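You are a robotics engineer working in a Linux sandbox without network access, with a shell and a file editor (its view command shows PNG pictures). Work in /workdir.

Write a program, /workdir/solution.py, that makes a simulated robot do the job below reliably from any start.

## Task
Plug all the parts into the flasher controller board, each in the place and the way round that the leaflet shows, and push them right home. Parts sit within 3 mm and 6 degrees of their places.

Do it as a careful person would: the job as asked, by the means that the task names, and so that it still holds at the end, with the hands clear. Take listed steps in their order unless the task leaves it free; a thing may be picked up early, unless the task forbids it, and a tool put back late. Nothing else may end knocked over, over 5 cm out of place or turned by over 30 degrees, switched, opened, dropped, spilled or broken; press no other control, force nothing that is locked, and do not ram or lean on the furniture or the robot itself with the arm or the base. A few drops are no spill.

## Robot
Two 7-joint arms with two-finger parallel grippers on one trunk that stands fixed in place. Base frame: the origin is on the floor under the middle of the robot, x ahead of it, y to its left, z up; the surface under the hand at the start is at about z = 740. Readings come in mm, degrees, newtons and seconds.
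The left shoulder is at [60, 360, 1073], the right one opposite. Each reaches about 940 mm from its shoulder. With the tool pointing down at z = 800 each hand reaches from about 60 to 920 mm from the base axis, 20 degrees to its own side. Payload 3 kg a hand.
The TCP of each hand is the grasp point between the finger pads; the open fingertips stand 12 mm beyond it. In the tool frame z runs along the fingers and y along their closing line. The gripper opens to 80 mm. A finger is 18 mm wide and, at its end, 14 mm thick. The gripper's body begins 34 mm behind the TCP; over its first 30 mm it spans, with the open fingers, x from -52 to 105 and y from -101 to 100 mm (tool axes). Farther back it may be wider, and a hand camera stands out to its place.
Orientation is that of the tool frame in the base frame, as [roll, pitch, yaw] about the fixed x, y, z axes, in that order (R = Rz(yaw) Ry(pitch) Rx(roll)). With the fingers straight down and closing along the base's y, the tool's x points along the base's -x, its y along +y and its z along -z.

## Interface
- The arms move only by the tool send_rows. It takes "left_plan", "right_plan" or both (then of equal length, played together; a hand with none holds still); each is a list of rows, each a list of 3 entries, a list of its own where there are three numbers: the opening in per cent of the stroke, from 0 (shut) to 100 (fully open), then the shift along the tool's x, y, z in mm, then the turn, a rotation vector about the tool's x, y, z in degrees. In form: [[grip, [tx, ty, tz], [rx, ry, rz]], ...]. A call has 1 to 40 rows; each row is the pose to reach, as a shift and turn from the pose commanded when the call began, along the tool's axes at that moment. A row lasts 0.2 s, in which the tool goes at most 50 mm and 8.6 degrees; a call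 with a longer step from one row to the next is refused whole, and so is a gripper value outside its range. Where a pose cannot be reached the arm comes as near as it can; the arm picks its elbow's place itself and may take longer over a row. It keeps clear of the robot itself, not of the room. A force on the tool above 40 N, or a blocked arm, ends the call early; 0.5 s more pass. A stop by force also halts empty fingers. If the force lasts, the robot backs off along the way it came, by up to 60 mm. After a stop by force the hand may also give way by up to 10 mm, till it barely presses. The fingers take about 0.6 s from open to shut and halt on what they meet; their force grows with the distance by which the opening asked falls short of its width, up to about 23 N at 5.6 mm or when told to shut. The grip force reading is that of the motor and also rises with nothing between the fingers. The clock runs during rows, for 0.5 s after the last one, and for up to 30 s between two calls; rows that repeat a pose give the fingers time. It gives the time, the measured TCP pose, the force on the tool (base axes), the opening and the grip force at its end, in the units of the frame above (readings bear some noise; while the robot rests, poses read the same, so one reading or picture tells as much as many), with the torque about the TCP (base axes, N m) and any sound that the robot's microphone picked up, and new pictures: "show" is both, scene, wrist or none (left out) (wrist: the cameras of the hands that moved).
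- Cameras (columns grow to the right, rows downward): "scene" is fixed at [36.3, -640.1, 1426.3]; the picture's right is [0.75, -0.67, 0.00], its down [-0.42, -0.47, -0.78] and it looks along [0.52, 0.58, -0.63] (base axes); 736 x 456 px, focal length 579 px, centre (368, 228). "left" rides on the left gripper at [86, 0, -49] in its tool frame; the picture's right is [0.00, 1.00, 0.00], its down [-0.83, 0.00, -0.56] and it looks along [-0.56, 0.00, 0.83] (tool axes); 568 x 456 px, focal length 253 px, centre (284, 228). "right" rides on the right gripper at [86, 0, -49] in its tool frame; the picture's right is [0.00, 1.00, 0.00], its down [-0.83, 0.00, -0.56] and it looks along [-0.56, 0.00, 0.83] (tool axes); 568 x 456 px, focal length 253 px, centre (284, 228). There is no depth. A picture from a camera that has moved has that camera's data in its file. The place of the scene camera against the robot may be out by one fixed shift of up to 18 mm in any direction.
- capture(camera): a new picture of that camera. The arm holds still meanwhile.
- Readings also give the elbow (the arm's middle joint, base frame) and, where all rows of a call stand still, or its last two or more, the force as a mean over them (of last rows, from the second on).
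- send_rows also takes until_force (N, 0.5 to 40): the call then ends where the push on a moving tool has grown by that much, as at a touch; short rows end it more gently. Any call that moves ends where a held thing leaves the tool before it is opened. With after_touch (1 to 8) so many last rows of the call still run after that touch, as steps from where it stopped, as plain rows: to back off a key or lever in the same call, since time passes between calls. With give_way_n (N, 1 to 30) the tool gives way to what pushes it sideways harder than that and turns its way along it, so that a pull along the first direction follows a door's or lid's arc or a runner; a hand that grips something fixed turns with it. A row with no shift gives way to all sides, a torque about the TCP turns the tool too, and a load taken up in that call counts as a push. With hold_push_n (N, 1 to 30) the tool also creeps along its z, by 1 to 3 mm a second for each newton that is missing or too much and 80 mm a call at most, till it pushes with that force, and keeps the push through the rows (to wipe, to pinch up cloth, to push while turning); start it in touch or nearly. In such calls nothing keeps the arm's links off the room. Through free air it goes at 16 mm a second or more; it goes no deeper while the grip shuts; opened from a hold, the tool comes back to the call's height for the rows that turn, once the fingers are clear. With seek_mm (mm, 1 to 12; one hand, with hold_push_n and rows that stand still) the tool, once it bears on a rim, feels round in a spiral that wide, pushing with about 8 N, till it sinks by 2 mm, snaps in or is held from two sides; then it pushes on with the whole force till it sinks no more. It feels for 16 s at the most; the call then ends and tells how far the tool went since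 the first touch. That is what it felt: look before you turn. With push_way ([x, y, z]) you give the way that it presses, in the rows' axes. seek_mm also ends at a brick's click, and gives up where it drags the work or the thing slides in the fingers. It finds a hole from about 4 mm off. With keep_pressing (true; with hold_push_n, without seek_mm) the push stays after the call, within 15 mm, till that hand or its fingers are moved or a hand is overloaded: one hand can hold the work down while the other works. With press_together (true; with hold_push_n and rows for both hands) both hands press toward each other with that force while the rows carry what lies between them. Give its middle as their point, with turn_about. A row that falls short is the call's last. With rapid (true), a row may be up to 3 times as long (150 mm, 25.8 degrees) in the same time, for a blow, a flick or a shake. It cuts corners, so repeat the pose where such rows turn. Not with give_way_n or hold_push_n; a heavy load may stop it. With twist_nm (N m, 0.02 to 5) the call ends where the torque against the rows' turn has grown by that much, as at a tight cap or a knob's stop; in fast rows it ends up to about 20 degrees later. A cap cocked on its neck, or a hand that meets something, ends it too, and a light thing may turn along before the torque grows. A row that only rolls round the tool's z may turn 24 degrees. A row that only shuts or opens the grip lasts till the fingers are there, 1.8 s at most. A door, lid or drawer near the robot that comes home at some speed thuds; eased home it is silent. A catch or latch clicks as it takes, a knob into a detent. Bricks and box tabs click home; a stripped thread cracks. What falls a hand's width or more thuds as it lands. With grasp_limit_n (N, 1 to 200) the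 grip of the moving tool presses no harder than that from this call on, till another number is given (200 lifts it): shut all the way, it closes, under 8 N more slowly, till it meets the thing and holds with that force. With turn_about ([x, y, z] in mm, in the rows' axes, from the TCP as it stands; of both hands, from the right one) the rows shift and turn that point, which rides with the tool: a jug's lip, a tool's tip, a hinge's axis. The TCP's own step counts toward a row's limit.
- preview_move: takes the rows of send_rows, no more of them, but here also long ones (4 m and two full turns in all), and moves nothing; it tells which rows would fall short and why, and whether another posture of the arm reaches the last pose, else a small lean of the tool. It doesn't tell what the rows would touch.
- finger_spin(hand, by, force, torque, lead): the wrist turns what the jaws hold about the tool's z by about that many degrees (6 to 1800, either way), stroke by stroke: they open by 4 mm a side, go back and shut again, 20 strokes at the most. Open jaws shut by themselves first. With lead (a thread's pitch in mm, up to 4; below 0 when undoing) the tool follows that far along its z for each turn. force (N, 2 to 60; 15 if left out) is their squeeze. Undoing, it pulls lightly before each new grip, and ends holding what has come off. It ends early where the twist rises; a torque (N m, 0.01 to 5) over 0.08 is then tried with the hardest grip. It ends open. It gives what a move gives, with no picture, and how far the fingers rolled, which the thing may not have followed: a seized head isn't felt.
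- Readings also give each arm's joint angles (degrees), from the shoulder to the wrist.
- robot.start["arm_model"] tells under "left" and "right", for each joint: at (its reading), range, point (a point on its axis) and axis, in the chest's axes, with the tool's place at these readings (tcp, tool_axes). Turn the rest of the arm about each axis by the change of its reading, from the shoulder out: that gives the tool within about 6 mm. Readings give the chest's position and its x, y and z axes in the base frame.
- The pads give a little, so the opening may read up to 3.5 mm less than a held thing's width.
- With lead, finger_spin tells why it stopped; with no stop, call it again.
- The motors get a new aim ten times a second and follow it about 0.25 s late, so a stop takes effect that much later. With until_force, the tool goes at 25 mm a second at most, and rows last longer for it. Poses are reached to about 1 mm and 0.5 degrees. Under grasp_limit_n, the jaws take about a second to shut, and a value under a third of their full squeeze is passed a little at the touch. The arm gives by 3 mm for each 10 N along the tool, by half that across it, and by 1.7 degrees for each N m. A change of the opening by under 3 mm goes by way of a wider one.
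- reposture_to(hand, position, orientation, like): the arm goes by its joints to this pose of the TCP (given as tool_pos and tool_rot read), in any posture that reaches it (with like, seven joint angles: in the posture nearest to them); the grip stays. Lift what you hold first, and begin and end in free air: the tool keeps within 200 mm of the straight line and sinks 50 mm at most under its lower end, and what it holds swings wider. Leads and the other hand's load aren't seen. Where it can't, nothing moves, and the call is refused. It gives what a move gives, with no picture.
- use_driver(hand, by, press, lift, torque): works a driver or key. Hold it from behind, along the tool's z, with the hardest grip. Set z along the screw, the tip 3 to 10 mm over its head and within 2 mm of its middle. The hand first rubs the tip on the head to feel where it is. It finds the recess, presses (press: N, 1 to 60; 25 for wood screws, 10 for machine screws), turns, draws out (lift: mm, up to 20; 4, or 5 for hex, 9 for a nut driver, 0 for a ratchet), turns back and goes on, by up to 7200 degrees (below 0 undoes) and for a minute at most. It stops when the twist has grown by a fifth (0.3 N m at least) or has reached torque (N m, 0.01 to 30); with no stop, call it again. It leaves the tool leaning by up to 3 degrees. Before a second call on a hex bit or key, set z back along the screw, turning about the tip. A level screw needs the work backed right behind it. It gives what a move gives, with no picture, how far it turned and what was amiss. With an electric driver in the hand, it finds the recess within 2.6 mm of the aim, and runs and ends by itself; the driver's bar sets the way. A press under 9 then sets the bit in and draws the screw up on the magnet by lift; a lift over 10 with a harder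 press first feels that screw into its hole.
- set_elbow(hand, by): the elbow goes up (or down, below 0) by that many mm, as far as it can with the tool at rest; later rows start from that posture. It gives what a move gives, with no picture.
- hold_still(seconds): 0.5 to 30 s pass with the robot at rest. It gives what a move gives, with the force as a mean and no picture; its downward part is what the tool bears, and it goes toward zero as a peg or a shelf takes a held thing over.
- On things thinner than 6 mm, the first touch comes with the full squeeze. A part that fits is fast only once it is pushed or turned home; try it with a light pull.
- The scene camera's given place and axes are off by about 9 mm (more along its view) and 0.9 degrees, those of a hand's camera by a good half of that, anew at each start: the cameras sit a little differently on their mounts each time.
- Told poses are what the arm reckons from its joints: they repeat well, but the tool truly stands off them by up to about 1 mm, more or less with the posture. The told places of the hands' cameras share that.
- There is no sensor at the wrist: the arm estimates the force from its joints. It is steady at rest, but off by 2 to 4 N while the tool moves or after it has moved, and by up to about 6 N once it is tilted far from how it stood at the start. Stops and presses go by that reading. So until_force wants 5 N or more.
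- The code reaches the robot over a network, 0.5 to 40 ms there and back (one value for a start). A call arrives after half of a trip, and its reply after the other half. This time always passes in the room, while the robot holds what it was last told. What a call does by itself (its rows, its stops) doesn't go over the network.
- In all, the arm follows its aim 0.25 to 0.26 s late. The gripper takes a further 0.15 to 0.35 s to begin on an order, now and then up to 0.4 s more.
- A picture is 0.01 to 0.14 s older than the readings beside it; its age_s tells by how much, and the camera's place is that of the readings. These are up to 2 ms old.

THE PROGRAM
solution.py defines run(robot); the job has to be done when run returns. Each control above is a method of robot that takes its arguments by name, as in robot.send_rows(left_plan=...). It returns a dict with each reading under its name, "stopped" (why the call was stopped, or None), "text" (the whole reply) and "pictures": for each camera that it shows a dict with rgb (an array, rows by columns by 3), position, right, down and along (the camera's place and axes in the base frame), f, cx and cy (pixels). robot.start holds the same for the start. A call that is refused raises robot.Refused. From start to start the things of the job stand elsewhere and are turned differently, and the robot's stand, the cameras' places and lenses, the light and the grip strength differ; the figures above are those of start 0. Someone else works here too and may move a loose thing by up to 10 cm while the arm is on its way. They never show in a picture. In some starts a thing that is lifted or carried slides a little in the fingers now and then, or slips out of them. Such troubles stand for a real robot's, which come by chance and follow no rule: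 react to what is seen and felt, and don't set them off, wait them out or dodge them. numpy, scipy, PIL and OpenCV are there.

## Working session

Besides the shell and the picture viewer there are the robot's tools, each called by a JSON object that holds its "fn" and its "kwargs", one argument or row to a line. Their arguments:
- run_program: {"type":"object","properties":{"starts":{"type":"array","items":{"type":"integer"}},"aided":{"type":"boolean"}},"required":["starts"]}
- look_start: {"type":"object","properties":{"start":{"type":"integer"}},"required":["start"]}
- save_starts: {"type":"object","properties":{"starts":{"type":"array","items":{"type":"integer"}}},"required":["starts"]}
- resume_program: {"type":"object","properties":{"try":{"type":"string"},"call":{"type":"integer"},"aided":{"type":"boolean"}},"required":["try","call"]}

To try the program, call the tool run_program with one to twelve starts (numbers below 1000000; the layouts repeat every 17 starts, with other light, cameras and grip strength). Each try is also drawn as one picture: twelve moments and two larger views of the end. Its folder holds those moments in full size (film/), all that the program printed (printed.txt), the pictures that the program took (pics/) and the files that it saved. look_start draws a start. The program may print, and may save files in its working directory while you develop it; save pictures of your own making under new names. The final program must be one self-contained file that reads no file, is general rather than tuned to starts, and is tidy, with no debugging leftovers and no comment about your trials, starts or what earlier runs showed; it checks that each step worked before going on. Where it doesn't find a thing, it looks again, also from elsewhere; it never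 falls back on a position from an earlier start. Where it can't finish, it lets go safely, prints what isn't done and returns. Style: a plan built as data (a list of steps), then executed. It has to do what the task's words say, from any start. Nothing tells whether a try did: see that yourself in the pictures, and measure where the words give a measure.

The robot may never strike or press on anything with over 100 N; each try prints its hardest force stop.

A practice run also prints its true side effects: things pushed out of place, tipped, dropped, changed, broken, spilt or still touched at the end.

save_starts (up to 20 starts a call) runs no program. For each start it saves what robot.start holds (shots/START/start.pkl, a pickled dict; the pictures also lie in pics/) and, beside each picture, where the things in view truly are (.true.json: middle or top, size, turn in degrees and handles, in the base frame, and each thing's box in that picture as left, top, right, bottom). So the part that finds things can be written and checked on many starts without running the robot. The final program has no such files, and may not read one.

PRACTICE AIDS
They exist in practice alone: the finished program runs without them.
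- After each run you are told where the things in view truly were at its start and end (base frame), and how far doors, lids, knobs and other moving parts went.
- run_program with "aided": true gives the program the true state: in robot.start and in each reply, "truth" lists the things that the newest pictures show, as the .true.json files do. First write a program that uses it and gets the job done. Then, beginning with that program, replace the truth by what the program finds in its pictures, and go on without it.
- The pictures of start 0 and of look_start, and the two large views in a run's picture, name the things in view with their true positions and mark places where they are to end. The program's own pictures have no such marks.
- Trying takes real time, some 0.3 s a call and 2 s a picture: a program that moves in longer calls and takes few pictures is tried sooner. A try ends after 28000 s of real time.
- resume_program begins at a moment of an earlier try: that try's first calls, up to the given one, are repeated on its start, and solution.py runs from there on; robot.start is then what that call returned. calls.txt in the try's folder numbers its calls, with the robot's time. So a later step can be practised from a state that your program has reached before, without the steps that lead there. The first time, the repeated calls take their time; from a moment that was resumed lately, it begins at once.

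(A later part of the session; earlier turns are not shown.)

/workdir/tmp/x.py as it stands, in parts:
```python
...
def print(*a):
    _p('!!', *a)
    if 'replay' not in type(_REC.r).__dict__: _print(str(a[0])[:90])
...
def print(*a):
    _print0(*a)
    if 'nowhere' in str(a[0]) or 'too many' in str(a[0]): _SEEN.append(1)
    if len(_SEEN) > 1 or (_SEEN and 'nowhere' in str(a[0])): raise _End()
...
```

{"fn": "run_program", "kwargs": {
  "starts": [5112,5113,5114,5115,5116,5117,5118,5119,5120,5121,5122,5123]
}}

```text
start 5112: the program ran to its end; ended at 598 s after 302 calls; force stops 0; side effects: none; picture: runs/029_start5112/film.png
truly, at the start (base frame, mm): relay middle [459.0, 47.0, 758.0], turned 19.0 degrees; red fuse middle [472.0, 316.0, 742.0], turned 102.0 degrees; green terminal plug middle [620.0, 360.0, 751.0], turned 2.0 degrees; relay middle [707.0, 145.0, 758.0], turned -46.0 degrees; yellow fuse middle [433.0, -117.0, 742.0], turned 144.0 degrees; green terminal plug middle [715.0, 257.0, 751.0], turned -137.0 degrees; relay middle [705.0, -204.0, 758.0], turned -180.0 degrees; blue fuse middle [719.0, 34.0, 742.0], turned -76.0 degrees; green terminal plug middle [563.0, -69.0, 751.0], turned -162.0 degrees; orange terminal plug middle [583.0, -165.0, 760.0], turned 90.0 degrees; timer card middle [625.0, -165.0, 769.0], turned -90.0 degrees; buzzer middle [692.0, -116.0, 752.0], turned -84.0 degrees; black knob middle [582.0, -236.0, 749.0], turned 129.0 degrees; yellow lead middle [523.0, -413.0, 742.0]; blue lead middle [423.0, -412.0, 742.0]; yellow plug middle [545.0, -534.0, 746.0], turned 93.0 degrees
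truly, at the end (base frame, mm): relay middle [585.0, 118.0, 786.0], turned -90.0 degrees; red fuse middle [543.0, 160.0, 779.0], turned 90.0 degrees; green terminal plug middle [627.0, 76.0, 780.0], turned -90.0 degrees; relay middle [585.0, 160.0, 786.0], turned -90.0 degrees; yellow fuse middle [543.0, 118.0, 779.0], turned 90.0 degrees; green terminal plug middle [627.0, 160.0, 779.0], turned -90.0 degrees; relay middle [585.0, 76.0, 786.0], turned -90.0 degrees; blue fuse middle [543.0, 76.0, 779.0], turned 90.0 degrees; green terminal plug middle [627.0, 118.0, 779.0], turned -90.0 degrees; orange terminal plug middle [627.0, -18.0, 780.0], turned -90.0 degrees; timer card middle [585.0, 8.0, 789.0], turned -90.0 degrees; buzzer middle [545.0, 30.0, 779.0], turned -90.0 degrees; black knob middle [545.0, -22.0, 783.0], turned 130.0 degrees; yellow lead middle [523.0, -413.0, 742.0]; blue lead middle [423.0, -412.0, 742.0]; yellow plug middle [545.0, -534.0, 746.0], turned 93.0 degrees
All the parts are plugged in.

start 5113: the program ran to its end; ended at 663 s after 332 calls; force stops 0; side effects: none; picture: runs/029_start5113/film.png
truly, at the start (base frame, mm): relay middle [604.0, 126.0, 758.0], turned -126.0 degrees; red fuse middle [337.0, 47.0, 742.0], turned -65.0 degrees; green terminal plug middle [497.0, 337.0, 760.0], turned -85.0 degrees; relay middle [599.0, 187.0, 758.0], turned 161.0 degrees; yellow fuse middle [319.0, -6.0, 742.0], turned 110.0 degrees; green terminal plug middle [632.0, 240.0, 751.0], turned 137.0 degrees; relay middle [561.0, -91.0, 758.0], turned -153.0 degrees; blue fuse middle [602.0, 80.0, 742.0], turned -74.0 degrees; green terminal plug middle [608.0, -73.0, 751.0], turned 34.0 degrees; orange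 terminal plug middle [315.0, -277.0, 751.0], turned -73.0 degrees; timer card middle [451.0, -164.0, 769.0], turned -90.0 degrees; buzzer middle [589.0, 20.0, 752.0], turned 117.0 degrees; black knob middle [307.0, 95.0, 749.0], turned -139.0 degrees; parts holder middle [409.0, -142.0, 748.0], turned -90.0 degrees; yellow lead middle [423.0, -413.0, 742.0]; blue lead middle [323.0, -412.0, 742.0]
truly, at the end (base frame, mm): relay middle [485.0, 118.0, 786.0], turned -90.0 degrees; red fuse middle [443.0, 160.0, 779.0], turned 90.0 degrees; green terminal plug middle [527.0, 76.0, 779.0], turned -90.0 degrees; relay middle [485.0, 160.0, 786.0], turned -90.0 degrees; yellow fuse middle [443.0, 118.0, 779.0], turned 90.0 degrees; green terminal plug middle [527.0, 160.0, 779.0], turned -89.0 degrees; relay middle [485.0, 76.0, 786.0], turned -90.0 degrees; blue fuse middle [443.0, 76.0, 779.0], turned 90.0 degrees; green terminal plug middle [527.0, 118.0, 780.0], turned -90.0 degrees; orange terminal plug middle [527.0, -18.0, 779.0], turned -90.0 degrees; timer card middle [485.0, 8.0, 789.0], turned -90.0 degrees; buzzer middle [445.0, 30.0, 780.0], turned 88.0 degrees; black knob middle [445.0, -22.0, 783.0], turned -142.0 degrees; parts holder middle [409.0, -142.0, 748.0], turned -90.0 degrees; yellow lead middle [423.0, -413.0, 742.0]; blue lead middle [323.0, -412.0, 742.0]
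orange plug into 12 V IN: it isn't where it was
All the parts are plugged in.

start 5114: the program ran to its end; ended at 639 s after 319 calls; force stops 0; side effects: none; picture: runs/029_start5114/film.png
truly, at the start (base frame, mm): relay middle [456.0, 5.0, 758.0], turned -104.0 degrees; red fuse middle [504.0, -84.0, 742.0], turned -94.0 degrees; green terminal plug middle [484.0, 257.0, 751.0], turned -110.0 degrees; relay middle [504.0, 55.0, 758.0], turned 78.0 degrees; yellow fuse middle [495.0, -186.0, 742.0], turned -89.0 degrees; green terminal plug middle [734.0, 197.0, 747.0], turned 84.0 degrees; relay middle [772.0, -35.0, 758.0], turned -25.0 degrees; blue fuse middle [755.0, 142.0, 742.0], turned 128.0 degrees; green terminal plug middle [726.0, -268.0, 751.0], turned 68.0 degrees; orange terminal plug middle [622.0, -271.0, 760.0], turned 83.0 degrees; timer card middle [664.0, -275.0, 769.0], turned -97.0 degrees; buzzer middle [760.0, -121.0, 752.0], turned -132.0 degrees; black knob middle [626.0, -345.0, 749.0], turned -36.0 degrees; parts holder middle [633.0, 182.0, 748.0], turned -90.0 degrees; parts holder middle [625.0, -248.0, 748.0], turned -97.0 degrees; blue lead middle [473.0, -513.0, 742.0]
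truly, at the end (base frame, mm): relay middle [635.0, -24.0, 786.0], turned -90.0 degrees; red fuse middle [593.0, 60.0, 779.0], turned 90.0 degrees; green terminal plug middle [677.0, 60.0, 779.0], turned -89.0 degrees; relay middle [635.0, 60.0, 786.0], turned -90.0 degrees; yellow fuse middle [593.0, 18.0, 779.0], turned 90.0 degrees; green terminal plug middle [677.0, -24.0, 779.0], turned -90.0 degrees; relay middle [635.0, 18.0, 786.0], turned -90.0 degrees; blue fuse middle [593.0, -24.0, 779.0], turned 90.0 degrees; green terminal plug middle [677.0, 18.0, 779.0], turned -90.0 degrees; orange terminal plug middle [677.0, -118.0, 779.0], turned -90.0 degrees; timer card middle [635.0, -92.0, 789.0], turned -90.0 degrees; buzzer middle [595.0, -70.0, 780.0], turned -90.0 degrees; black knob middle [595.0, -122.0, 783.0], turned 56.0 degrees; parts holder middle [633.0, 182.0, 748.0], turned -90.0 degrees; parts holder middle [625.0, -248.0, 748.0], turned -97.0 degrees; blue lead middle [473.0, -513.0, 742.0]
All the parts are plugged in.

start 5115: the program ran to its end; ended at 560 s after 288 calls; force stops 0; side effects: none; picture: runs/029_start5115/film.png
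truly, at the start (base frame, mm): relay middle [481.0, 225.0, 758.0], turned 75.0 degrees; red fuse middle [421.0, 55.0, 742.0], turned 171.0 degrees; green terminal plug middle [591.0, 254.0, 760.0], turned -86.0 degrees; relay middle [729.0, 13.0, 758.0], turned -27.0 degrees; yellow fuse middle [466.0, 12.0, 742.0], turned -151.0 degrees; green terminal plug middle [697.0, 85.0, 751.0], turned -91.0 degrees; relay middle [701.0, 140.0, 758.0], turned -58.0 degrees; blue fuse middle [568.0, 334.0, 742.0], turned -36.0 degrees; green terminal plug middle [730.0, -211.0, 751.0], turned -149.0 degrees; orange terminal plug middle [699.0, -286.0, 751.0], turned 130.0 degrees; timer card middle [639.0, -216.0, 769.0], turned -91.0 degrees; buzzer middle [426.0, -36.0, 752.0], turned -52.0 degrees; black knob middle [444.0, -169.0, 749.0], turned -155.0 degrees; parts holder middle [593.0, 231.0, 748.0], turned -86.0 degrees; parts holder middle [598.0, -192.0, 748.0], turned -91.0 degrees; yellow lead middle [523.0, -463.0, 742.0]
truly, at the end (base frame, mm): relay middle [585.0, 26.0, 786.0], turned -90.0 degrees; red fuse middle [543.0, 110.0, 779.0], turned 90.0 degrees; green terminal plug middle [627.0, 68.0, 779.0], turned -90.0 degrees; relay middle [585.0, 68.0, 786.0], turned -90.0 degrees; yellow fuse middle [543.0, 68.0, 779.0], turned 90.0 degrees; green terminal plug middle [627.0, 110.0, 780.0], turned -90.0 degrees; relay middle [585.0, 110.0, 786.0], turned -90.0 degrees; blue fuse middle [543.0, 26.0, 779.0], turned 90.0 degrees; green terminal plug middle [627.0, 26.0, 779.0], turned -90.0 degrees; orange terminal plug middle [627.0, -68.0, 780.0], turned -90.0 degrees; timer card middle [585.0, -42.0, 789.0], turned -90.0 degrees; buzzer middle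 [545.0, -20.0, 780.0], turned -90.0 degrees; black knob middle [545.0, -72.0, 783.0], turned -161.0 degrees; parts holder middle [593.0, 231.0, 748.0], turned -86.0 degrees; parts holder middle [597.0, -192.0, 748.0], turned -91.0 degrees; yellow lead middle [523.0, -463.0, 742.0]
All the parts are plugged in.

start 5116: the program ran to its end; ended at 594 s after 297 calls; force stops 1, the hardest at 40 N; side effects: none; picture: runs/029_start5116/film.png
truly, at the start (base frame, mm): relay middle [677.0, 159.0, 758.0], turned 32.0 degrees; red fuse middle [449.0, 64.0, 742.0], turned 29.0 degrees; green terminal plug middle [506.0, 207.0, 751.0], turned 165.0 degrees; relay middle [514.0, 45.0, 758.0], turned -165.0 degrees; yellow fuse middle [529.0, -267.0, 742.0], turned 75.0 degrees; green terminal plug middle [772.0, 202.0, 751.0], turned 68.0 degrees; relay middle [753.0, -124.0, 758.0], turned 130.0 degrees; blue fuse middle [509.0, 137.0, 742.0], turned -25.0 degrees; green terminal plug middle [708.0, -57.0, 757.0], turned 101.0 degrees; orange terminal plug middle [750.0, -13.0, 751.0], turned 26.0 degrees; timer card middle [686.0, -223.0, 769.0], turned -84.0 degrees; buzzer middle [519.0, -175.0, 752.0], turned -29.0 degrees; black knob middle [491.0, -59.0, 749.0], turned -102.0 degrees; parts holder middle [642.0, -204.0, 748.0], turned -84.0 degrees; parts holder middle [633.0, 232.0, 748.0], turned -90.0 degrees; yellow lead middle [573.0, -463.0, 742.0]
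truly, at the end (base frame, mm): relay middle [635.0, 110.0, 786.0], turned -90.0 degrees; red fuse middle [593.0, 110.0, 779.0], turned 90.0 degrees; green terminal plug middle [677.0, 26.0, 779.0], turned -89.0 degrees; relay middle [635.0, 68.0, 786.0], turned -90.0 degrees; yellow fuse middle [593.0, 68.0, 779.0], turned 90.0 degrees; green terminal plug middle [677.0, 110.0, 780.0], turned -90.0 degrees; relay middle [635.0, 26.0, 786.0], turned -90.0 degrees; blue fuse middle [593.0, 26.0, 779.0], turned 90.0 degrees; green terminal plug middle [677.0, 68.0, 779.0], turned -90.0 degrees; orange terminal plug middle [677.0, -68.0, 779.0], turned -90.0 degrees; timer card middle [635.0, -42.0, 789.0], turned -90.0 degrees; buzzer middle [595.0, -20.0, 780.0], turned -91.0 degrees; black knob middle [595.0, -72.0, 783.0], turned -100.0 degrees; parts holder middle [643.0, -204.0, 748.0], turned -84.0 degrees; parts holder middle [633.0, 232.0, 748.0], turned -90.0 degrees; yellow lead middle [573.0, -463.0, 742.0]
All the parts are plugged in.

start 5117: the program ran to its end; ended at 756 s after 391 calls; force stops 0; side effects: none; picture: runs/029_start5117/film.png
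truly, at the start (base frame, mm): relay middle [655.0, 32.0, 758.0], turned -9.0 degrees; red fuse middle [629.0, 158.0, 742.0], turned -106.0 degrees; green terminal plug middle [438.0, 79.0, 751.0], turned 8.0 degrees; relay middle [650.0, 120.0, 758.0], turned -25.0 degrees; yellow fuse middle [409.0, -195.0, 742.0], turned 132.0 degrees; green terminal plug middle [660.0, -4.0, 751.0], turned -106.0 degrees; relay middle [341.0, -45.0, 758.0], turned 172.0 degrees; blue fuse middle [410.0, -74.0, 742.0], turned -133.0 degrees; green terminal plug middle [637.0, -299.0, 751.0], turned 164.0 degrees; orange terminal plug middle [417.0, -383.0, 751.0], turned 106.0 degrees; timer card middle [573.0, -306.0, 769.0], turned -87.0 degrees; buzzer middle [415.0, -147.0, 752.0], turned -47.0 degrees; black knob middle [410.0, 41.0, 749.0], turned -94.0 degrees; parts holder middle [533.0, 132.0, 748.0], turned -90.0 degrees; parts holder middle [531.0, -285.0, 748.0], turned -87.0 degrees; yellow lead middle [473.0, -563.0, 742.0]
truly, at the end (base frame, mm): relay middle [535.0, 10.0, 786.0], turned -90.0 degrees; red fuse middle [493.0, 10.0, 779.0], turned 90.0 degrees; green terminal plug middle [577.0, -32.0, 779.0], turned -90.0 degrees; relay middle [535.0, -32.0, 786.0], turned -90.0 degrees; yellow fuse middle [493.0, -32.0, 779.0], turned 90.0 degrees; green terminal plug middle [577.0, 10.0, 779.0], turned -90.0 degrees; relay middle [535.0, -74.0, 786.0], turned -90.0 degrees; blue fuse middle [493.0, -74.0, 779.0], turned 90.0 degrees; green terminal plug middle [577.0, -74.0, 779.0], turned -90.0 degrees; orange terminal plug middle [577.0, -168.0, 779.0], turned -90.0 degrees; timer card middle [536.0, -142.0, 789.0], turned -90.0 degrees; buzzer middle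 [495.0, -120.0, 780.0], turned -88.0 degrees; black knob middle [495.0, -172.0, 783.0], turned -94.0 degrees; parts holder middle [533.0, 132.0, 748.0], turned -90.0 degrees; parts holder middle [531.0, -285.0, 748.0], turned -87.0 degrees; yellow lead middle [473.0, -563.0, 742.0]
relay into RELAY 2: the left arm was held up: stopped in row 13 (left hand): the held thing left the tool; the commanded pose is now the measured one
buzzer into BUZZER: the right arm was held up: stopped in row 3 (right hand): the held thing left the tool; the commanded pose is now the measured one
All the parts are plugged in.

start 5118: the program ran to its end; ended at 864 s after 456 calls; force stops 0; side effects: none; picture: runs/029_start5118/film.png
truly, at the start (base frame, mm): relay middle [536.0, 143.0, 758.0], turned 13.0 degrees; red fuse middle [815.0, 203.0, 742.0], turned -3.0 degrees; green terminal plug middle [518.0, 274.0, 751.0], turned -13.0 degrees; relay middle [782.0, -22.0, 758.0], turned -133.0 degrees; yellow fuse middle [686.0, -141.0, 742.0], turned -167.0 degrees; green terminal plug middle [770.0, 185.0, 751.0], turned -62.0 degrees; relay middle [564.0, -295.0, 758.0], turned -110.0 degrees; blue fuse middle [838.0, 84.0, 742.0], turned -100.0 degrees; green terminal plug middle [832.0, -60.0, 751.0], turned 100.0 degrees; orange terminal plug middle [667.0, -230.0, 760.0], turned 95.0 degrees; timer card middle [709.0, -226.0, 769.0], turned -85.0 degrees; buzzer middle [489.0, 8.0, 752.0], turned 72.0 degrees; black knob middle [786.0, -193.0, 749.0], turned -72.0 degrees; blue lead middle [523.0, -463.0, 742.0]; yellow lead middle [623.0, -463.0, 742.0]; parts holder middle [665.0, -207.0, 748.0], turned -85.0 degrees
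truly, at the end (base frame, mm): relay middle [685.0, 110.0, 786.0], turned -90.0 degrees; red fuse middle [643.0, 110.0, 779.0], turned 90.0 degrees; green terminal plug middle [727.0, 26.0, 779.0], turned -90.0 degrees; relay middle [685.0, 68.0, 786.0], turned -90.0 degrees; yellow fuse middle [643.0, 68.0, 779.0], turned 90.0 degrees; green terminal plug middle [727.0, 110.0, 780.0], turned -90.0 degrees; relay middle [685.0, 26.0, 786.0], turned -90.0 degrees; blue fuse middle [643.0, 26.0, 779.0], turned 90.0 degrees; green terminal plug middle [727.0, 68.0, 779.0], turned -90.0 degrees; orange terminal plug middle [727.0, -68.0, 779.0], turned -90.0 degrees; timer card middle [685.0, -42.0, 789.0], turned -90.0 degrees; buzzer middle [645.0, -20.0, 780.0], turned 91.0 degrees; black knob middle [645.0, -72.0, 783.0], turned -76.0 degrees; blue lead middle [523.0, -463.0, 742.0]; parts holder middle [665.0, -207.0, 748.0], turned -85.0 degrees; yellow lead middle [623.0, -463.0, 742.0]
green plug into LAMP 3: it isn't where it was
red fuse into FUSE 1: it doesn't go in
All the parts are plugged in.

start 5119: the program ran to its end; ended at 754 s after 399 calls; force stops 0; side effects: none; picture: runs/029_start5119/film.png
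truly, at the start (base frame, mm): relay middle [673.0, 92.0, 758.0], turned -74.0 degrees; red fuse middle [490.0, 374.0, 742.0], turned 179.0 degrees; green terminal plug middle [425.0, 281.0, 751.0], turned -39.0 degrees; relay middle [422.0, 44.0, 758.0], turned -85.0 degrees; yellow fuse middle [352.0, 8.0, 742.0], turned 38.0 degrees; green terminal plug middle [647.0, 216.0, 751.0], turned -79.0 degrees; relay middle [343.0, 137.0, 758.0], turned -111.0 degrees; blue fuse middle [649.0, 404.0, 742.0], turned 63.0 degrees; green terminal plug middle [568.0, -15.0, 751.0], turned -80.0 degrees; orange terminal plug middle [649.0, -193.0, 751.0], turned 3.0 degrees; timer card middle [575.0, -122.0, 769.0], turned -90.0 degrees; buzzer middle [643.0, 145.0, 752.0], turned -156.0 degrees; black knob middle [647.0, -28.0, 749.0], turned -58.0 degrees; parts holder middle [534.0, -99.0, 748.0], turned -90.0 degrees; parts holder middle [532.0, 316.0, 748.0], turned -87.0 degrees; leaflet middle [836.0, 83.0, 873.0], turned -78.0 degrees
truly, at the end (base frame, mm): relay middle [535.0, 210.0, 786.0], turned -90.0 degrees; red fuse middle [493.0, 210.0, 779.0], turned 90.0 degrees; green terminal plug middle [577.0, 126.0, 779.0], turned -90.0 degrees; relay middle [535.0, 168.0, 786.0], turned -90.0 degrees; yellow fuse middle [493.0, 168.0, 779.0], turned 90.0 degrees; green terminal plug middle [577.0, 210.0, 779.0], turned -90.0 degrees; relay middle [535.0, 126.0, 786.0], turned -90.0 degrees; blue fuse middle [493.0, 126.0, 779.0], turned 90.0 degrees; green terminal plug middle [577.0, 168.0, 779.0], turned -90.0 degrees; orange terminal plug middle [577.0, 32.0, 780.0], turned -90.0 degrees; timer card middle [535.0, 58.0, 789.0], turned -90.0 degrees;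 buzzer middle [495.0, 80.0, 780.0], turned -90.0 degrees; black knob middle [495.0, 28.0, 783.0], turned -58.0 degrees; parts holder middle [533.0, -99.0, 748.0], turned -90.0 degrees; parts holder middle [532.0, 316.0, 748.0], turned -87.0 degrees; leaflet middle [836.0, 83.0, 873.0], turned -78.0 degrees
yellow fuse into FUSE 2: it doesn't go in
All the parts are plugged in.

start 5120: the program ran to its end; ended at 768 s after 389 calls; force stops 1, the hardest at 40 N; side effects: none; picture: runs/029_start5120/film.png
truly, at the start (base frame, mm): relay middle [572.0, 69.0, 748.0], turned 83.0 degrees; red fuse middle [836.0, -46.0, 742.0], turned -16.0 degrees; green terminal plug middle [486.0, 127.0, 751.0], turned 90.0 degrees; relay middle [894.0, 117.0, 758.0], turned -12.0 degrees; yellow fuse middle [808.0, -92.0, 742.0], turned -81.0 degrees; green terminal plug middle [568.0, -24.0, 751.0], turned 160.0 degrees; relay middle [552.0, -80.0, 758.0], turned -96.0 degrees; blue fuse middle [554.0, -134.0, 742.0], turned 62.0 degrees; green terminal plug middle [799.0, -342.0, 751.0], turned 98.0 degrees; orange terminal plug middle [706.0, -408.0, 751.0], turned 75.0 degrees; timer card middle [715.0, -303.0, 769.0], turned -86.0 degrees; buzzer middle [621.0, -409.0, 752.0], turned -123.0 degrees; black knob middle [498.0, -395.0, 749.0], turned -122.0 degrees; parts holder middle [672.0, -283.0, 748.0], turned -86.0 degrees; blue lead middle [523.0, -562.0, 742.0]; yellow lead middle [623.0, -563.0, 742.0]
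truly, at the end (base frame, mm): relay middle [685.0, -32.0, 786.0], turned -90.0 degrees; red fuse middle [643.0, 10.0, 779.0], turned 90.0 degrees; green terminal plug middle [727.0, -32.0, 779.0], turned -90.0 degrees; relay middle [685.0, -74.0, 786.0], turned -90.0 degrees; yellow fuse middle [643.0, -32.0, 779.0], turned 90.0 degrees; green terminal plug middle [727.0, 10.0, 779.0], turned -89.0 degrees; relay middle [685.0, 10.0, 786.0], turned -90.0 degrees; blue fuse middle [643.0, -74.0, 779.0], turned 90.0 degrees; green terminal plug middle [727.0, -74.0, 779.0], turned -90.0 degrees; orange terminal plug middle [727.0, -168.0, 779.0], turned -90.0 degrees; timer card middle [685.0, -142.0, 789.0], turned -90.0 degrees; buzzer middle [645.0, -120.0, 780.0], turned -89.0 degrees; black knob middle [645.0, -172.0, 783.0], turned -126.0 degrees; parts holder middle [672.0, -283.0, 748.0], turned -86.0 degrees; blue lead middle [523.0, -562.0, 742.0]; yellow lead middle [623.0, -563.0, 742.0]
orange plug into 12 V IN: the right arm was held up: stopped in row 14 (right hand): the held thing left the tool; the commanded pose is now the measured one
orange plug into 12 V IN: the right arm was held up: stopped in row 29 (right hand): the held thing left the tool; the commanded pose is now the measured one
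All the parts are plugged in.

start 5121: the program ran to its end; ended at 680 s after 342 calls; force stops 1, the hardest at 40 N; side effects: none; picture: runs/029_start5121/film.png
truly, at the start (base frame, mm): relay middle [736.0, 175.0, 758.0], turned 56.0 degrees; red fuse middle [420.0, 192.0, 742.0], turned 5.0 degrees; green terminal plug middle [593.0, 362.0, 760.0], turned -89.0 degrees; relay middle [723.0, 357.0, 758.0], turned -176.0 degrees; yellow fuse middle [432.0, -52.0, 742.0], turned 60.0 degrees; green terminal plug middle [637.0, 317.0, 760.0], turned 1.0 degrees; relay middle [480.0, 137.0, 748.0], turned 91.0 degrees; blue fuse middle [454.0, 346.0, 742.0], turned 94.0 degrees; green terminal plug middle [717.0, -84.0, 751.0], turned -131.0 degrees; orange terminal plug middle [456.0, -118.0, 751.0], turned -170.0 degrees; timer card middle [656.0, -132.0, 769.0], turned -87.0 degrees; buzzer middle [715.0, 3.0, 752.0], turned 162.0 degrees; black knob middle [405.0, 77.0, 749.0], turned 93.0 degrees; parts holder middle [614.0, -111.0, 748.0], turned -87.0 degrees; yellow lead middle [523.0, -363.0, 742.0]; parts holder middle [593.0, 339.0, 748.0], turned -89.0 degrees
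truly, at the end (base frame, mm): relay middle [585.0, 210.0, 786.0], turned -90.0 degrees; red fuse middle [543.0, 210.0, 779.0], turned 90.0 degrees; green terminal plug middle [627.0, 168.0, 779.0], turned -90.0 degrees; relay middle [585.0, 168.0, 786.0], turned -90.0 degrees; yellow fuse middle [543.0, 168.0, 779.0], turned 90.0 degrees; green terminal plug middle [627.0, 210.0, 779.0], turned -90.0 degrees; relay middle [585.0, 126.0, 786.0], turned -90.0 degrees; blue fuse middle [543.0, 126.0, 779.0], turned 90.0 degrees; green terminal plug middle [627.0, 126.0, 779.0], turned -90.0 degrees; orange terminal plug middle [627.0, 32.0, 779.0], turned -90.0 degrees; timer card middle [585.0, 58.0, 789.0], turned -90.0 degrees; buzzer middle [545.0, 80.0, 780.0], turned 90.0 degrees; black knob middle [545.0, 28.0, 783.0], turned 93.0 degrees; parts holder middle [613.0, -111.0, 748.0], turned -88.0 degrees; yellow lead middle [523.0, -363.0, 742.0]; parts holder middle [593.0, 340.0, 748.0], turned -89.0 degrees
relay into RELAY 1: it isn't where it was
All the parts are plugged in.

start 5122: the program ran to its end; ended at 585 s after 300 calls; force stops 0; side effects: none; picture: runs/029_start5122/film.png
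truly, at the start (base frame, mm): relay middle [464.0, 98.0, 758.0], turned 25.0 degrees; red fuse middle [405.0, 89.0, 742.0], turned 163.0 degrees; green terminal plug middle [745.0, 285.0, 751.0], turned -47.0 degrees; relay middle [675.0, 166.0, 758.0], turned 171.0 degrees; yellow fuse middle [581.0, -128.0, 742.0], turned 72.0 degrees; green terminal plug middle [728.0, 47.0, 751.0], turned -81.0 degrees; relay middle [422.0, 30.0, 758.0], turned -52.0 degrees; blue fuse middle [419.0, 276.0, 742.0], turned 124.0 degrees; green terminal plug middle [712.0, -56.0, 751.0], turned 31.0 degrees; orange terminal plug middle [682.0, -223.0, 751.0], turned 84.0 degrees; timer card middle [625.0, -215.0, 769.0], turned -90.0 degrees; buzzer middle [423.0, -85.0, 752.0], turned 89.0 degrees; black knob middle [636.0, -310.0, 749.0], turned 18.0 degrees; parts holder middle [583.0, 232.0, 748.0], turned -90.0 degrees; parts holder middle [583.0, -192.0, 748.0], turned -90.0 degrees; yellow lead middle [523.0, -463.0, 742.0]
truly, at the end (base frame, mm): relay middle [585.0, 68.0, 786.0], turned -90.0 degrees; red fuse middle [543.0, 110.0, 780.0], turned 90.0 degrees; green terminal plug middle [627.0, 26.0, 779.0], turned -90.0 degrees; relay middle [585.0, 110.0, 786.0], turned -89.0 degrees; yellow fuse middle [543.0, 68.0, 779.0], turned 90.0 degrees; green terminal plug middle [627.0, 110.0, 779.0], turned -90.0 degrees; relay middle [585.0, 26.0, 786.0], turned -91.0 degrees; blue fuse middle [543.0, 26.0, 779.0], turned 90.0 degrees; green terminal plug middle [627.0, 68.0, 779.0], turned -90.0 degrees; orange terminal plug middle [627.0, -68.0, 779.0], turned -90.0 degrees; timer card middle [585.0, -42.0, 789.0], turned -90.0 degrees; buzzer middle [545.0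, -20.0, 780.0], turned 91.0 degrees; black knob middle [545.0, -72.0, 783.0], turned 109.0 degrees; parts holder middle [583.0, 232.0, 748.0], turned -90.0 degrees; parts holder middle [583.0, -193.0, 748.0], turned -90.0 degrees; yellow lead middle [523.0, -463.0, 742.0]
All the parts are plugged in.

start 5123: the program ran to its end; ended at 721 s after 363 calls; force stops 0; side effects: none; picture: runs/029_start5123/film.png
truly, at the start (base frame, mm): relay middle [383.0, 105.0, 758.0], turned -31.0 degrees; red fuse middle [637.0, 237.0, 742.0], turned -79.0 degrees; green terminal plug middle [375.0, 303.0, 751.0], turned -158.0 degrees; relay middle [669.0, 184.0, 758.0], turned 143.0 degrees; yellow fuse middle [535.0, -193.0, 742.0], turned 16.0 degrees; green terminal plug middle [551.0, 262.0, 751.0], turned 139.0 degrees; relay middle [667.0, 75.0, 758.0], turned -17.0 degrees; blue fuse middle [405.0, 57.0, 742.0], turned 85.0 degrees; green terminal plug middle [430.0, -24.0, 751.0], turned 95.0 degrees; orange terminal plug middle [664.0, -204.0, 751.0], turned -124.0 degrees; timer card middle [575.0, -115.0, 769.0], turned -90.0 degrees; buzzer middle [664.0, 22.0, 752.0], turned -10.0 degrees; black knob middle [340.0, 60.0, 749.0], turned 4.0 degrees; parts holder middle [533.0, 332.0, 748.0], turned -90.0 degrees; parts holder middle [533.0, -92.0, 748.0], turned -90.0 degrees; yellow lead middle [473.0, -363.0, 742.0]
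truly, at the end (base frame, mm): relay middle [535.0, 126.0, 786.0], turned -90.0 degrees; red fuse middle [493.0, 210.0, 779.0], turned 90.0 degrees; green terminal plug middle [577.0, 126.0, 779.0], turned -90.0 degrees; relay middle [535.0, 210.0, 786.0], turned -90.0 degrees; yellow fuse middle [493.0, 168.0, 779.0], turned 90.0 degrees; green terminal plug middle [577.0, 210.0, 780.0], turned -90.0 degrees; relay middle [535.0, 168.0, 786.0], turned -90.0 degrees; blue fuse middle [493.0, 126.0, 779.0], turned 90.0 degrees; green terminal plug middle [577.0, 168.0, 779.0], turned -90.0 degrees; orange terminal plug middle [577.0, 32.0, 780.0], turned -90.0 degrees; timer card middle [535.0, 58.0, 789.0], turned -90.0 degrees; buzzer middle [495.0, 80.0, 780.0], turned -90.0 degrees; black knob middle [495.0, 28.0, 783.0], turned 6.0 degrees; parts holder middle [533.0, 332.0, 748.0], turned -90.0 degrees; parts holder middle [533.0, -92.0, 748.0], turned -90.0 degrees; yellow lead middle [473.0, -363.0, 742.0]
orange plug into 12 V IN: it isn't where it was
All the parts are plugged in.
```

View /workdir/runs/029_start5120/film.png

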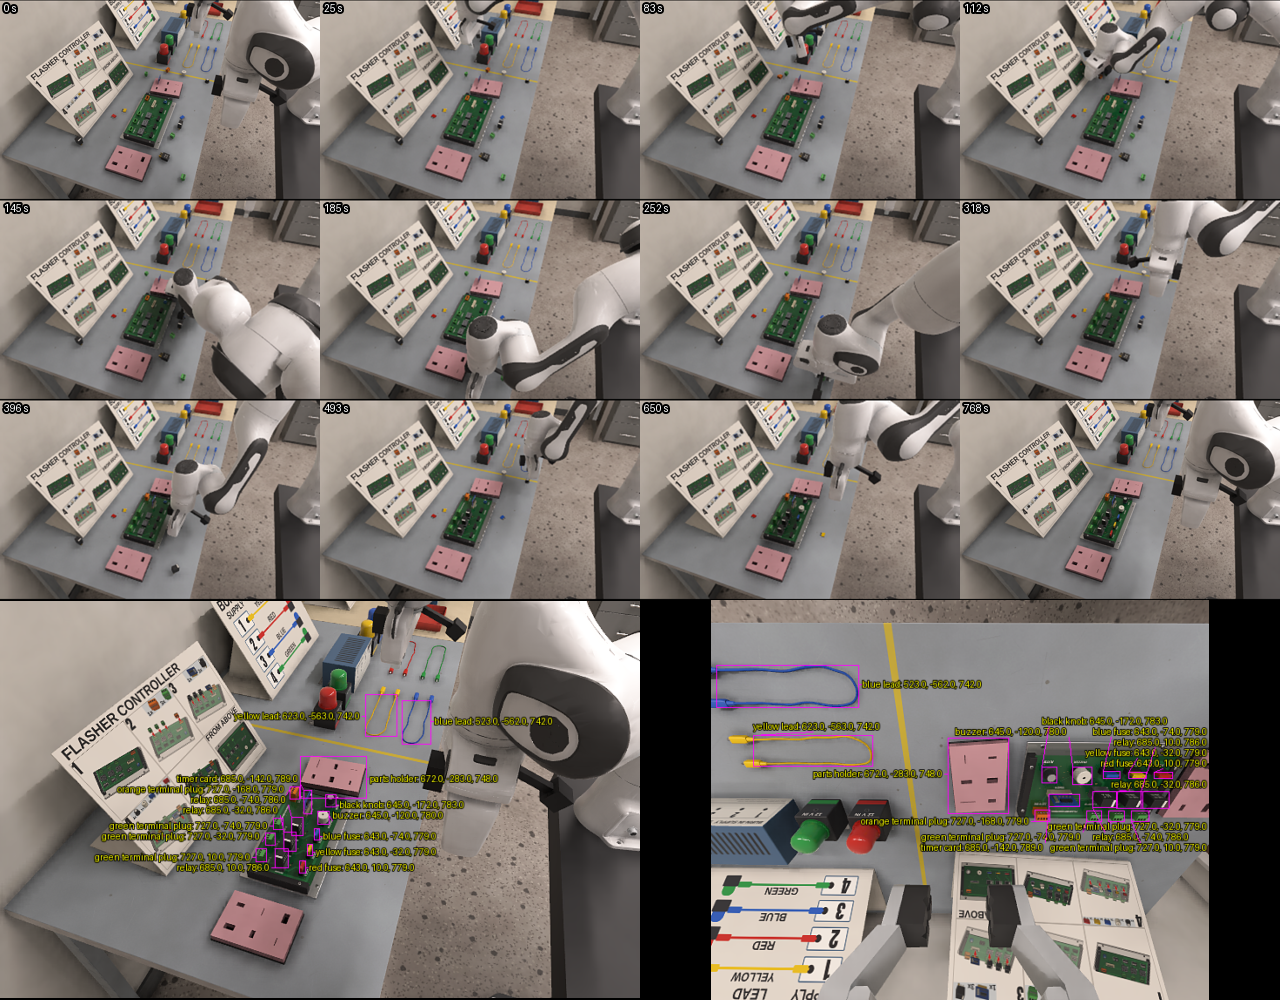

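```bash
cd /workdir; ls runs/029_start5120 runs/029_start5120/film; cat runs/029_start5120/printed.txt; grep -n -i "force\|stop" runs/029_start5116/calls.txt | head -20
```

```text
runs/029_start5120:
calls.txt
film
film.png
pics
printed.txt
solution.py

runs/029_start5120/film:
00_0s.png
01_25s.png
02_83s.png
03_112s.png
04_145s.png
05_185s.png
06_252s.png
07_318s.png
08_396s.png
09_493s.png
10_650s.png
11_768s.png
orange plug into 12 V IN: the right arm was held up: stopped in row 14 (right hand): the held thing left the tool; the commanded pose is now the measured one
orange plug into 12 V IN: the right arm was held up: stopped in row 29 (right hand): the held thing left the tool; the commanded pose is now the measured one
All the parts are plugged in.
```

```bash
cd /workdir; python3 - <<'EOF'
import ast,re,collections
s=open('solution.py').read()
t=ast.parse(s)
names=collections.Counter(re.findall(r'[A-Za-z_][A-Za-z_0-9]*',s))
defs=[]
for n in ast.walk(t):
    if isinstance(n,(ast.FunctionDef,ast.ClassDef)): defs.append(n.name)
for n in t.body:
    if isinstance(n,ast.Assign):
        for x in n.targets:
            for y in ast.walk(x):
                if isinstance(y,ast.Name): defs.append(y.id)
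    if isinstance(n,(ast.Import,ast.ImportFrom)):
        for a in n.names: defs.append((a.asname or a.name).split('.')[-1])
print('unused',[d for d in defs if names[d]<2 and not d.startswith('__')])
print('no doc',[n.name for n in ast.walk(t) if isinstance(n,(ast.FunctionDef,ast.ClassDef)) and not ast.get_docstring(n)])
EOF
grep -n -i -E "open\(|pickle|truth|debug|trial|\btry [0-9]|start [0-9]|practice|TODO|imwrite|\.save|earlier run|print\(" solution.py; python3 -m pyflakes solution.py 2>&1 | head
```

```text
unused ['run']
no doc ['pose', 'shift', 'rotation_vector', 'turn', 'inverse', 'apply', 'step_between', 'unit', 'dot', 'distance', 'wrap', 'bearing', 'angle_between', 'tool_yaw', 'tool_tilt', 'about', 'plug_model', 'relay_model', 'card_model', 'fuse_model', 'buzzer_model', 'knob_model', 'visible_edges', 'window_about', 'finger_boxes', 'raised', 'camera_pose', 'hover_over', 'Step', 'run', '__init__', 'at', '__add__', 'lowest', 'only', 'within', '__init__', 'at', '__init__', 'centre', 'boxes', '__post_init__', '__init__', 'tool', 'pose', 'eye', 'project', 'rays', 'inside', 'coarse_shares', 'settle', 'misfit', 'upright', 'foot', 'at', 'settled_on', 'propped', '__init__', 'tool_for', '__init__', 'told', 'tool', 'joints', 'width', 'lost_load', 'check_load', 'grip', 'picture', '__post_init__', 'board_shows_in', 'home', 'things', 'width', 'from_here', '__bool__', 'over', 'away', '__init__', 'near', 'put_comfort', '__init__', 'park', 'switch_to', 'go_over', 'take_stock', 'in_work_area', 'forget', '__str__', '__init__', 'take', 'let_go', 'set_down', 'room']
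2359:                print(f"{step}: {trouble}")
2380:                    print(f"{step}: {trouble}")
2398:    print(f"Not done: {'; '.join(map(str, left))}" if left else "All the parts are plugged in.")
python3.13: No module named pyflakes
```

```bash
cd /workdir; sed -n 1,60p solution.py; echo ...; cat src/j_job.py | cut -c1-130
```

```text
"""Plugs the thirteen parts into the flasher controller board, in the leaflet's order.

Lengths are in mm and angles in degrees; a pose is a 4 x 4 matrix.
"""
import contextlib
import copy
import functools
import itertools
import math
import re
from dataclasses import dataclass, field, replace

import cv2
import numpy as np
from scipy.optimize import least_squares
from scipy.spatial import ConvexHull
from scipy.spatial.transform import Rotation

# ----------------------------------------------------------------------------------------------
# Geometry
# ----------------------------------------------------------------------------------------------

X, Y, Z = np.eye(3)


def pose(rotation=None, position=(0, 0, 0)):
    result = np.eye(4)
    if rotation is not None:
        result[:3, :3] = rotation
    result[:3, 3] = position
    return result


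def shift(*position):
    return pose(position=np.ravel(position))


def rotation_by(vector):
    """The rotation matrix of a rotation vector."""
    return cv2.Rodrigues(np.radians(np.asarray(vector, float)))[0]


def rotation_vector(rotation):
    return Rotation.from_matrix(rotation[:3, :3]).as_rotvec(degrees=True)


def turn(axis, angle):
    return pose(rotation_by(axis * angle))


def inverse(transform):
    back = transform[:3, :3].T
    return pose(back, -back @ transform[:3, 3])


def apply(transform, points):
    return np.asarray(points, float) @ transform[:3, :3].T + transform[:3, 3]


def nudged(transform, step):
...


# ----------------------------------------------------------------------------------------------
# The job
# ----------------------------------------------------------------------------------------------

@dataclass(frozen=True)
class Step:
    kind: Kind
    socket: str

    def __str__(self):
        return f"{self.kind.name} into {self.socket}"


PLAN = [
    Step(ORANGE_PLUG, "12 V IN"), Step(GREEN_PLUG, "LAMP 1"), Step(GREEN_PLUG, "LAMP 2"), Step(GREEN_PLUG, "LAMP 3"),
    Step(CARD, "TIMER"), Step(RELAY, "RELAY 1"), Step(RELAY, "RELAY 2"), Step(RELAY, "RELAY 3"),
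    Step(KNOB, "RATE"), Step(BUZZER, "BUZZER"),
    Step(BLUE_FUSE, "FUSE 3"), Step(YELLOW_FUSE, "FUSE 2"), Step(RED_FUSE, "FUSE 1"),
]

TOUCH, DRAG, PUSH = 6.0, 9.0, 23.0
# What working on pictures that show too little may raise.
MISREADINGS = (ValueError, IndexError, cv2.error)
# How a held part may be off: across the camera's sight, slid down, and slid round the fingers' closing line.
OFFSETS = ((-2, 0, 0), (2, 0, 0), *itertools.product([0], (0, 3.5, 6, 8.5), (0, 12, -12, 24, -24)))


def found_in_hand(part, picture, others):
    """A held part where a picture from that hand shows it: about where it should be, unless it has clearly slid."""
    pivot, rivals = picture.tool @ shift(0, 0, 7), []
    sight = unit(part.centre - picture.eye)
    sideways, shows_height = unit(np.cross(sight, pivot[:3, 1])), sight[2] > -0.93
    for across, drop, swing in OFFSETS if shows_height else OFFSETS[:3]:
        where = shift(across * sideways - drop * Z) @ pivot @ turn(Y, swing) @ inverse(pivot) @ part.pose
        sigmas = (0.5, 0.002, 0.5, 0.2, 4 if drop or swing else 1.5, 0.1)
        rival = fit(part.at(where, doubt_of(where, sigmas, pivot)), [picture], others, (3, 2, 1.5))
        merit = 0.5 * agreement(rival, [picture], others) + 0.75 * edge_support(rival, [picture], others)
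        rivals.append((merit - 0.07 * bool(drop or swing) - 0.004 * (abs(across) + drop) - 0.002 * abs(swing), rival))
    return max(rivals, key=lambda pair: pair[0])[1]


class Job(Workplace):
    """tried: the tool's poses on the parts so far, so that one that came to nothing isn't soon tried again."""

    def __init__(self, robot, plan):
        super().__init__(robot, [step.kind for step in plan])
        self.tried = []

    def choose(self, step):
        """A part for a step and its next move, which is None if no such part can be pinched where it lies."""
        home = self.scene.home(step.socket)
        parts = [part for part in self.scene.loose if part.kind is step.kind]
        if not parts:
            raise Impasse("the part is nowhere to be seen")
        for part in sorted(parts, key=lambda part: distance(part.pose, home)):
            if part.kind is BUZZER and part.upright and not part.blades_seen:
                part = self.find_blades(part)
            move = Planner(self.scene, self.arms, part, step.socket, self.tried).next_move()
            if move:
                break
        return part, move

    def take(self, part, move):
        arm, grasp = move.arm, move.grasp
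        self.set_out(move.course)
        arm.opening = grasp.opening
        self.go_over(arm, grasp.pick, left_out=part)
        self.tried.append(grasp.pick)
        seen = self.look_at(arm, part)
        turned = np.linalg.norm(step_between(part.pose, seen.pose)[3:])
        if turned > 20 or math.dist(seen.centre, part.centre) > 8 or seen.blades_seen != part.blades_seen:
            raise Trouble("it doesn't lie as it did")
        swing = rotation_vector(seen.pose @ inverse(part.pose))[2]
        pick = shift(*seen.centre[:2], 0) @ turn(Z, swing) @ shift(*-part.centre[:2], 0) @ grasp.pick
        arm.move_to(raised(pick, HOVER - 15))
        if arm.feel(raised(pick, -4 * grasp.grounded), TOUCH, slowly=8, step=0.6):
            if not grasp.grounded or arm.tool[2, 3] > pick[2, 3] + 2.5:
                raise Trouble("the fingers met something")
            arm.move([raised(arm.tool, 1.0 if abs(tool_tilt(pick)) < 10 else 0.3)] * 2)
        held = inverse(arm.tool) @ seen.pose
        arm.grip(0)
        if not grasp.width - grasp.hold.thin - 3.5 < arm.width < max(grasp.width + 3.5, grasp.span + 1):
            raise Trouble(f"the fingers shut to {arm.width:.1f} mm")
        if arm.width < grasp.width + 1.5:
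            held = pinched(held, grasp.hold)
        if arm.width < grasp.width - 3.5:
            held = held @ shift(0, 0, -grasp.hold.thin / 2)
        self.forget(seen)
        arm.load = Load(seen.at(held), arm.width, arm.tool)
        arm.move_to(hover_over(arm.tool))

    def carry_to(self, arm, goal):
        """Brings the load over a goal, finds how it sits in the fingers, and gives the picture."""
        load = arm.load
        self.go_over(arm, load.tool_for(goal))
        arm.check_load()
        picture = arm.picture()
        load.part = load.part.at(inverse(picture.tool) @ found_in_hand(arm.held, picture, self.scene.things()).pose)
        if not has_room(load.tool_for(goal), finger_boxes(round(load.width)), self.scene, -1.5):
            raise Trouble("it has turned in the fingers")
        return picture

    def lower(self, arm, put):
        """Lowers the load until it rests."""
        arm.move_to(raised(put, HOVER - 15))
        if arm.feel(raised(put, -2.5), TOUCH - 1, slowly=8):
            arm.move([raised(arm.tool, 0.3)])

    def let_go(self, arm):
        arm.release()
        arm.move_to(hover_over(arm.tool))

    def set_down(self, arm, goal):
        self.carry_to(arm, goal)
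        self.lower(arm, arm.load.tool_for(goal))
        aside = arm.held.centre - apply(goal, arm.load.part.model.centre)
        part = replace(arm.held, pose=shift(*aside[:2], 0) @ goal, blades_seen=False)
        part = self.note(part.settled_on(self.scene.level))
        self.let_go(arm)
        self.look_at(arm, part)

    def push_in(self, arm, goal):
        """Feels the load into its socket and pushes it home. Tells whether it snapped in."""
        put, depth = arm.load.tool_for(goal), arm.load.part.kind.depth
        arm.move_to(raised(put, HOVER - 15))
        arm.snapped = False
        arm.feel(raised(put, -2), TOUCH + 2, slowly=depth + 6)
        arm.check_load()
        height = arm.tool[2, 3] - put[2, 3]
        if not arm.snapped and height > depth - 1.4:
            arm.seek(PUSH, 3)
        elif not arm.snapped:
            arm.feel(raised(arm.tool, -height - 12), PUSH, slowly=25)
        return arm.snapped

    def plug_in(self, arm, step, goal):
        """Tries the load in its socket: as the survey found that, as a new picture shows it, then turned a little."""
        for by_picture, way in ((False, 0), (True, 0), (False, 1), (False, -1))[:4 if step.kind is BUZZER else 3]:
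            picture = self.carry_to(arm, goal)
            correction = picture.tool @ inverse(self.registered(picture, [arm.held]).tool)
            aim = goal @ turn(Z, 11 * way * (step.kind is BUZZER))
            if self.push_in(arm, correction @ aim if by_picture else aim):
                self.let_go(arm)
                return self.check_seat(arm, step, goal)
            arm.check_load()
            arm.move_to(raised(arm.tool, 25))
        self.tried.append(arm.load.tool_for(goal))
        raise Impasse("it doesn't go in")

    def seat_of(self, arm, kind, goal):
        """A part as the hand above its socket sees it there, and whether it is right home."""
        home, pictures, others = Part(kind.model, goal, kind=kind, lead=1.0), [], self.scene.things()
        for picture in self.views_of(arm, home.centre):
            pictures.append(self.registered(picture, [home]))
            snug = fitted(loosened(home, (0.4, 0.4, 0.4, 0.7, 0.7, 0.7)), pictures, others)
            loose = max((fitted(loosened(home.at(raised(goal, height)), (1.5, 1.5, 2.5, 4, 4, 4)), pictures, others)
                         for height in (0, 4, 8)), key=lambda part: part.merit)
            for part in (loose, snug):
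                miss = step_between(goal, part.pose)
                if (np.linalg.norm(miss[:3]) < 1.8 and np.linalg.norm(miss[3:]) < 5
                        and part.merit > max(loose.merit - 0.06, SURE - 0.05)):
                    return part, True
        return loose, False

    def press_on(self, part, force, onward=np.zeros(3)):
        """Presses on the top of a part with the shut fingers, and may draw it onward. Gives the arm that did."""
        top = np.r_[part.centre[:2], apply(part.pose, part.model.corners)[:, 2].max() - 1]
        obstacles, fingers, tools = self.scene.obstacles(), finger_boxes(0), []
        ways = ((0, 0), (0, 4), (0, 8), (-20, 0), (20, 0), (35, 0))
        for yaw, (tilt, ahead) in itertools.product(range(0, 360, 15), ways):
            tool = tool_pose(top + ahead * unit(onward), yaw, tilt) @ shift(9 * np.sign(tilt), 0, -FINGERTIP)
            room = min(comfort(shift(share * onward) @ tool, fingers, obstacles, self.scene.level)
                       for share in (0.3, 0.6, 1))
            tools.append((room - ahead / 4 - abs(tilt) / 10 - 3 * repeats(tool, self.tried), tool))
        found = self.best_visit(tools, fingers, self.arms)
        if not found:
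            raise NoWay("there is no room for the fingers")
        arm, tool = found
        self.tried.append(tool)
        arm.grip(0)
        self.go_over(arm, tool)
        arm.feel(raised(tool, -part.kind.depth - 8), force, slowly=20)
        if onward.any():
            arm.slide(onward, force)
        arm.move_to(hover_over(arm.tool))
        return arm

    def drag_clear(self, part, step):
        """Draws a part that can't be pinched where it lies into the open, and looks for it there."""
        drags = Planner(self.scene, self.arms, part, step.socket, self.tried).drags()
        self.forget(part)
        for onward in drags[:12]:
            with contextlib.suppress(NoWay):
                self.press_on(part, DRAG, onward)
                self.leads += [part.centre + onward, part.centre]
                return self.search()
        raise Impasse("there is no room for the fingers")

    def check_seat(self, arm, step, goal):
        """Enters a part as plugged in, if it is right home or can be pressed home."""
        part, at_home = self.seat_of(arm, step.kind, goal)
        miss = step_between(goal, part.pose)
        in_socket = part.merit > SURE and math.hypot(*miss[:2]) < 2 and np.linalg.norm(miss[3:]) < 20
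        if in_socket and not (at_home and arm.snapped):
            part, at_home = self.seat_of(self.press_on(part, PUSH), step.kind, goal)
        if not at_home:
            self.leads.append(part.centre)
            if part.merit > SURE:
                self.note(part)
            raise Trouble("it doesn't sit right")
        self.scene.placed[step.socket] = step.kind

    def put_back(self, arm):
        """Lowers a load with the hand as it was at the pick: where it came from, or on a spot if that was the board."""
        scene, pick = self.scene, arm.load.pick
        if height_under([scene.board], [pick[:3, 3]])[0] > scene.level:
            height = pick[2, 3] + scene.level - arm.fingers.at(pick).lowest + 1
            spots = scene.spots(pick[:3, 3], scene.obstacles())
            tools = [(-number, shift(*spot[:2], height) @ turn(Z, yaw) @ pose(pick[:3, :3]))
                     for number, spot in enumerate(spots) for yaw in range(0, 360, 45)]
            pick = (self.best_visit(tools, arm.fingers, [arm]) or (arm, pick))[1]
        self.go_over(arm, pick)
        self.lower(arm, pick)

    def free_hands(self):
        """Puts a load back or, failing that, down where it is, and lifts the hands clear."""
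        for arm in self.arms:
            if arm.load:
                arm.grip(0)
                try:
                    if not arm.lost_load:
                        self.put_back(arm)
                except Trouble:
                    arm.feel(raised(arm.tool, self.scene.level - arm.fingers.at(arm.tool).lowest - 2), TOUCH)
                self.leads.append(arm.held.centre)
            if arm.opening == 0:
                arm.release()
            if self.scene and arm.tool[2, 3] < self.scene.level + 80:
                arm.send(glide(arm.tool, hover_over(arm.tool), step=20))

    def advance(self, step):
        """Brings a part for a step one move nearer to its socket, or into it."""
        part, move = self.choose(step)
        if not move:
            self.drag_clear(part, step)
            return
        self.take(part, move)
        if move.plugs_in:
            self.plug_in(move.arm, step, move.goal)
        else:
            self.set_down(move.arm, move.goal)

    def carry_out(self, step):
        """Works on a step until it is done. After a trouble it frees the hands and finds what has gone missing."""
        for _ in range(10):
            try:
                self.advance(step)
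            except Impasse:
                raise
            except Trouble as trouble:
                print(f"{step}: {trouble}")
                self.free_hands()
                if self.leads:
                    self.search()
            if step.socket in self.scene.placed:
                return
        raise Impasse("it takes too many moves")

    def work_through(self, plan):
        """Does the steps in order, and gives those it had to leave. The bench is surveyed anew before one is left."""
        left, surveyed = [], False
        for step in plan:
            for _ in range(4):
                try:
                    if not surveyed:
                        self.free_hands()
                        self.survey()
                    self.carry_out(step)
                    surveyed = True
                    break
                except (Trouble, *MISREADINGS) as trouble:
                    print(f"{step}: {trouble}")
                    surveyed = False
            else:
                left.append(step)
                self.needed.remove(step.kind)
                if len(left) > 2:
                    return left + plan[plan.index(step) + 1:]
        return left


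def run(robot):
    job = Job(robot, PLAN)
    left = job.work_through(PLAN)
    with contextlib.suppress(Trouble):
        job.free_hands()
        job.park(*job.arms)
        for arm in job.arms:
            arm.reposture(*arm.at_start)
    print(f"Not done: {'; '.join(map(str, left))}" if left else "All the parts are plugged in.")
```

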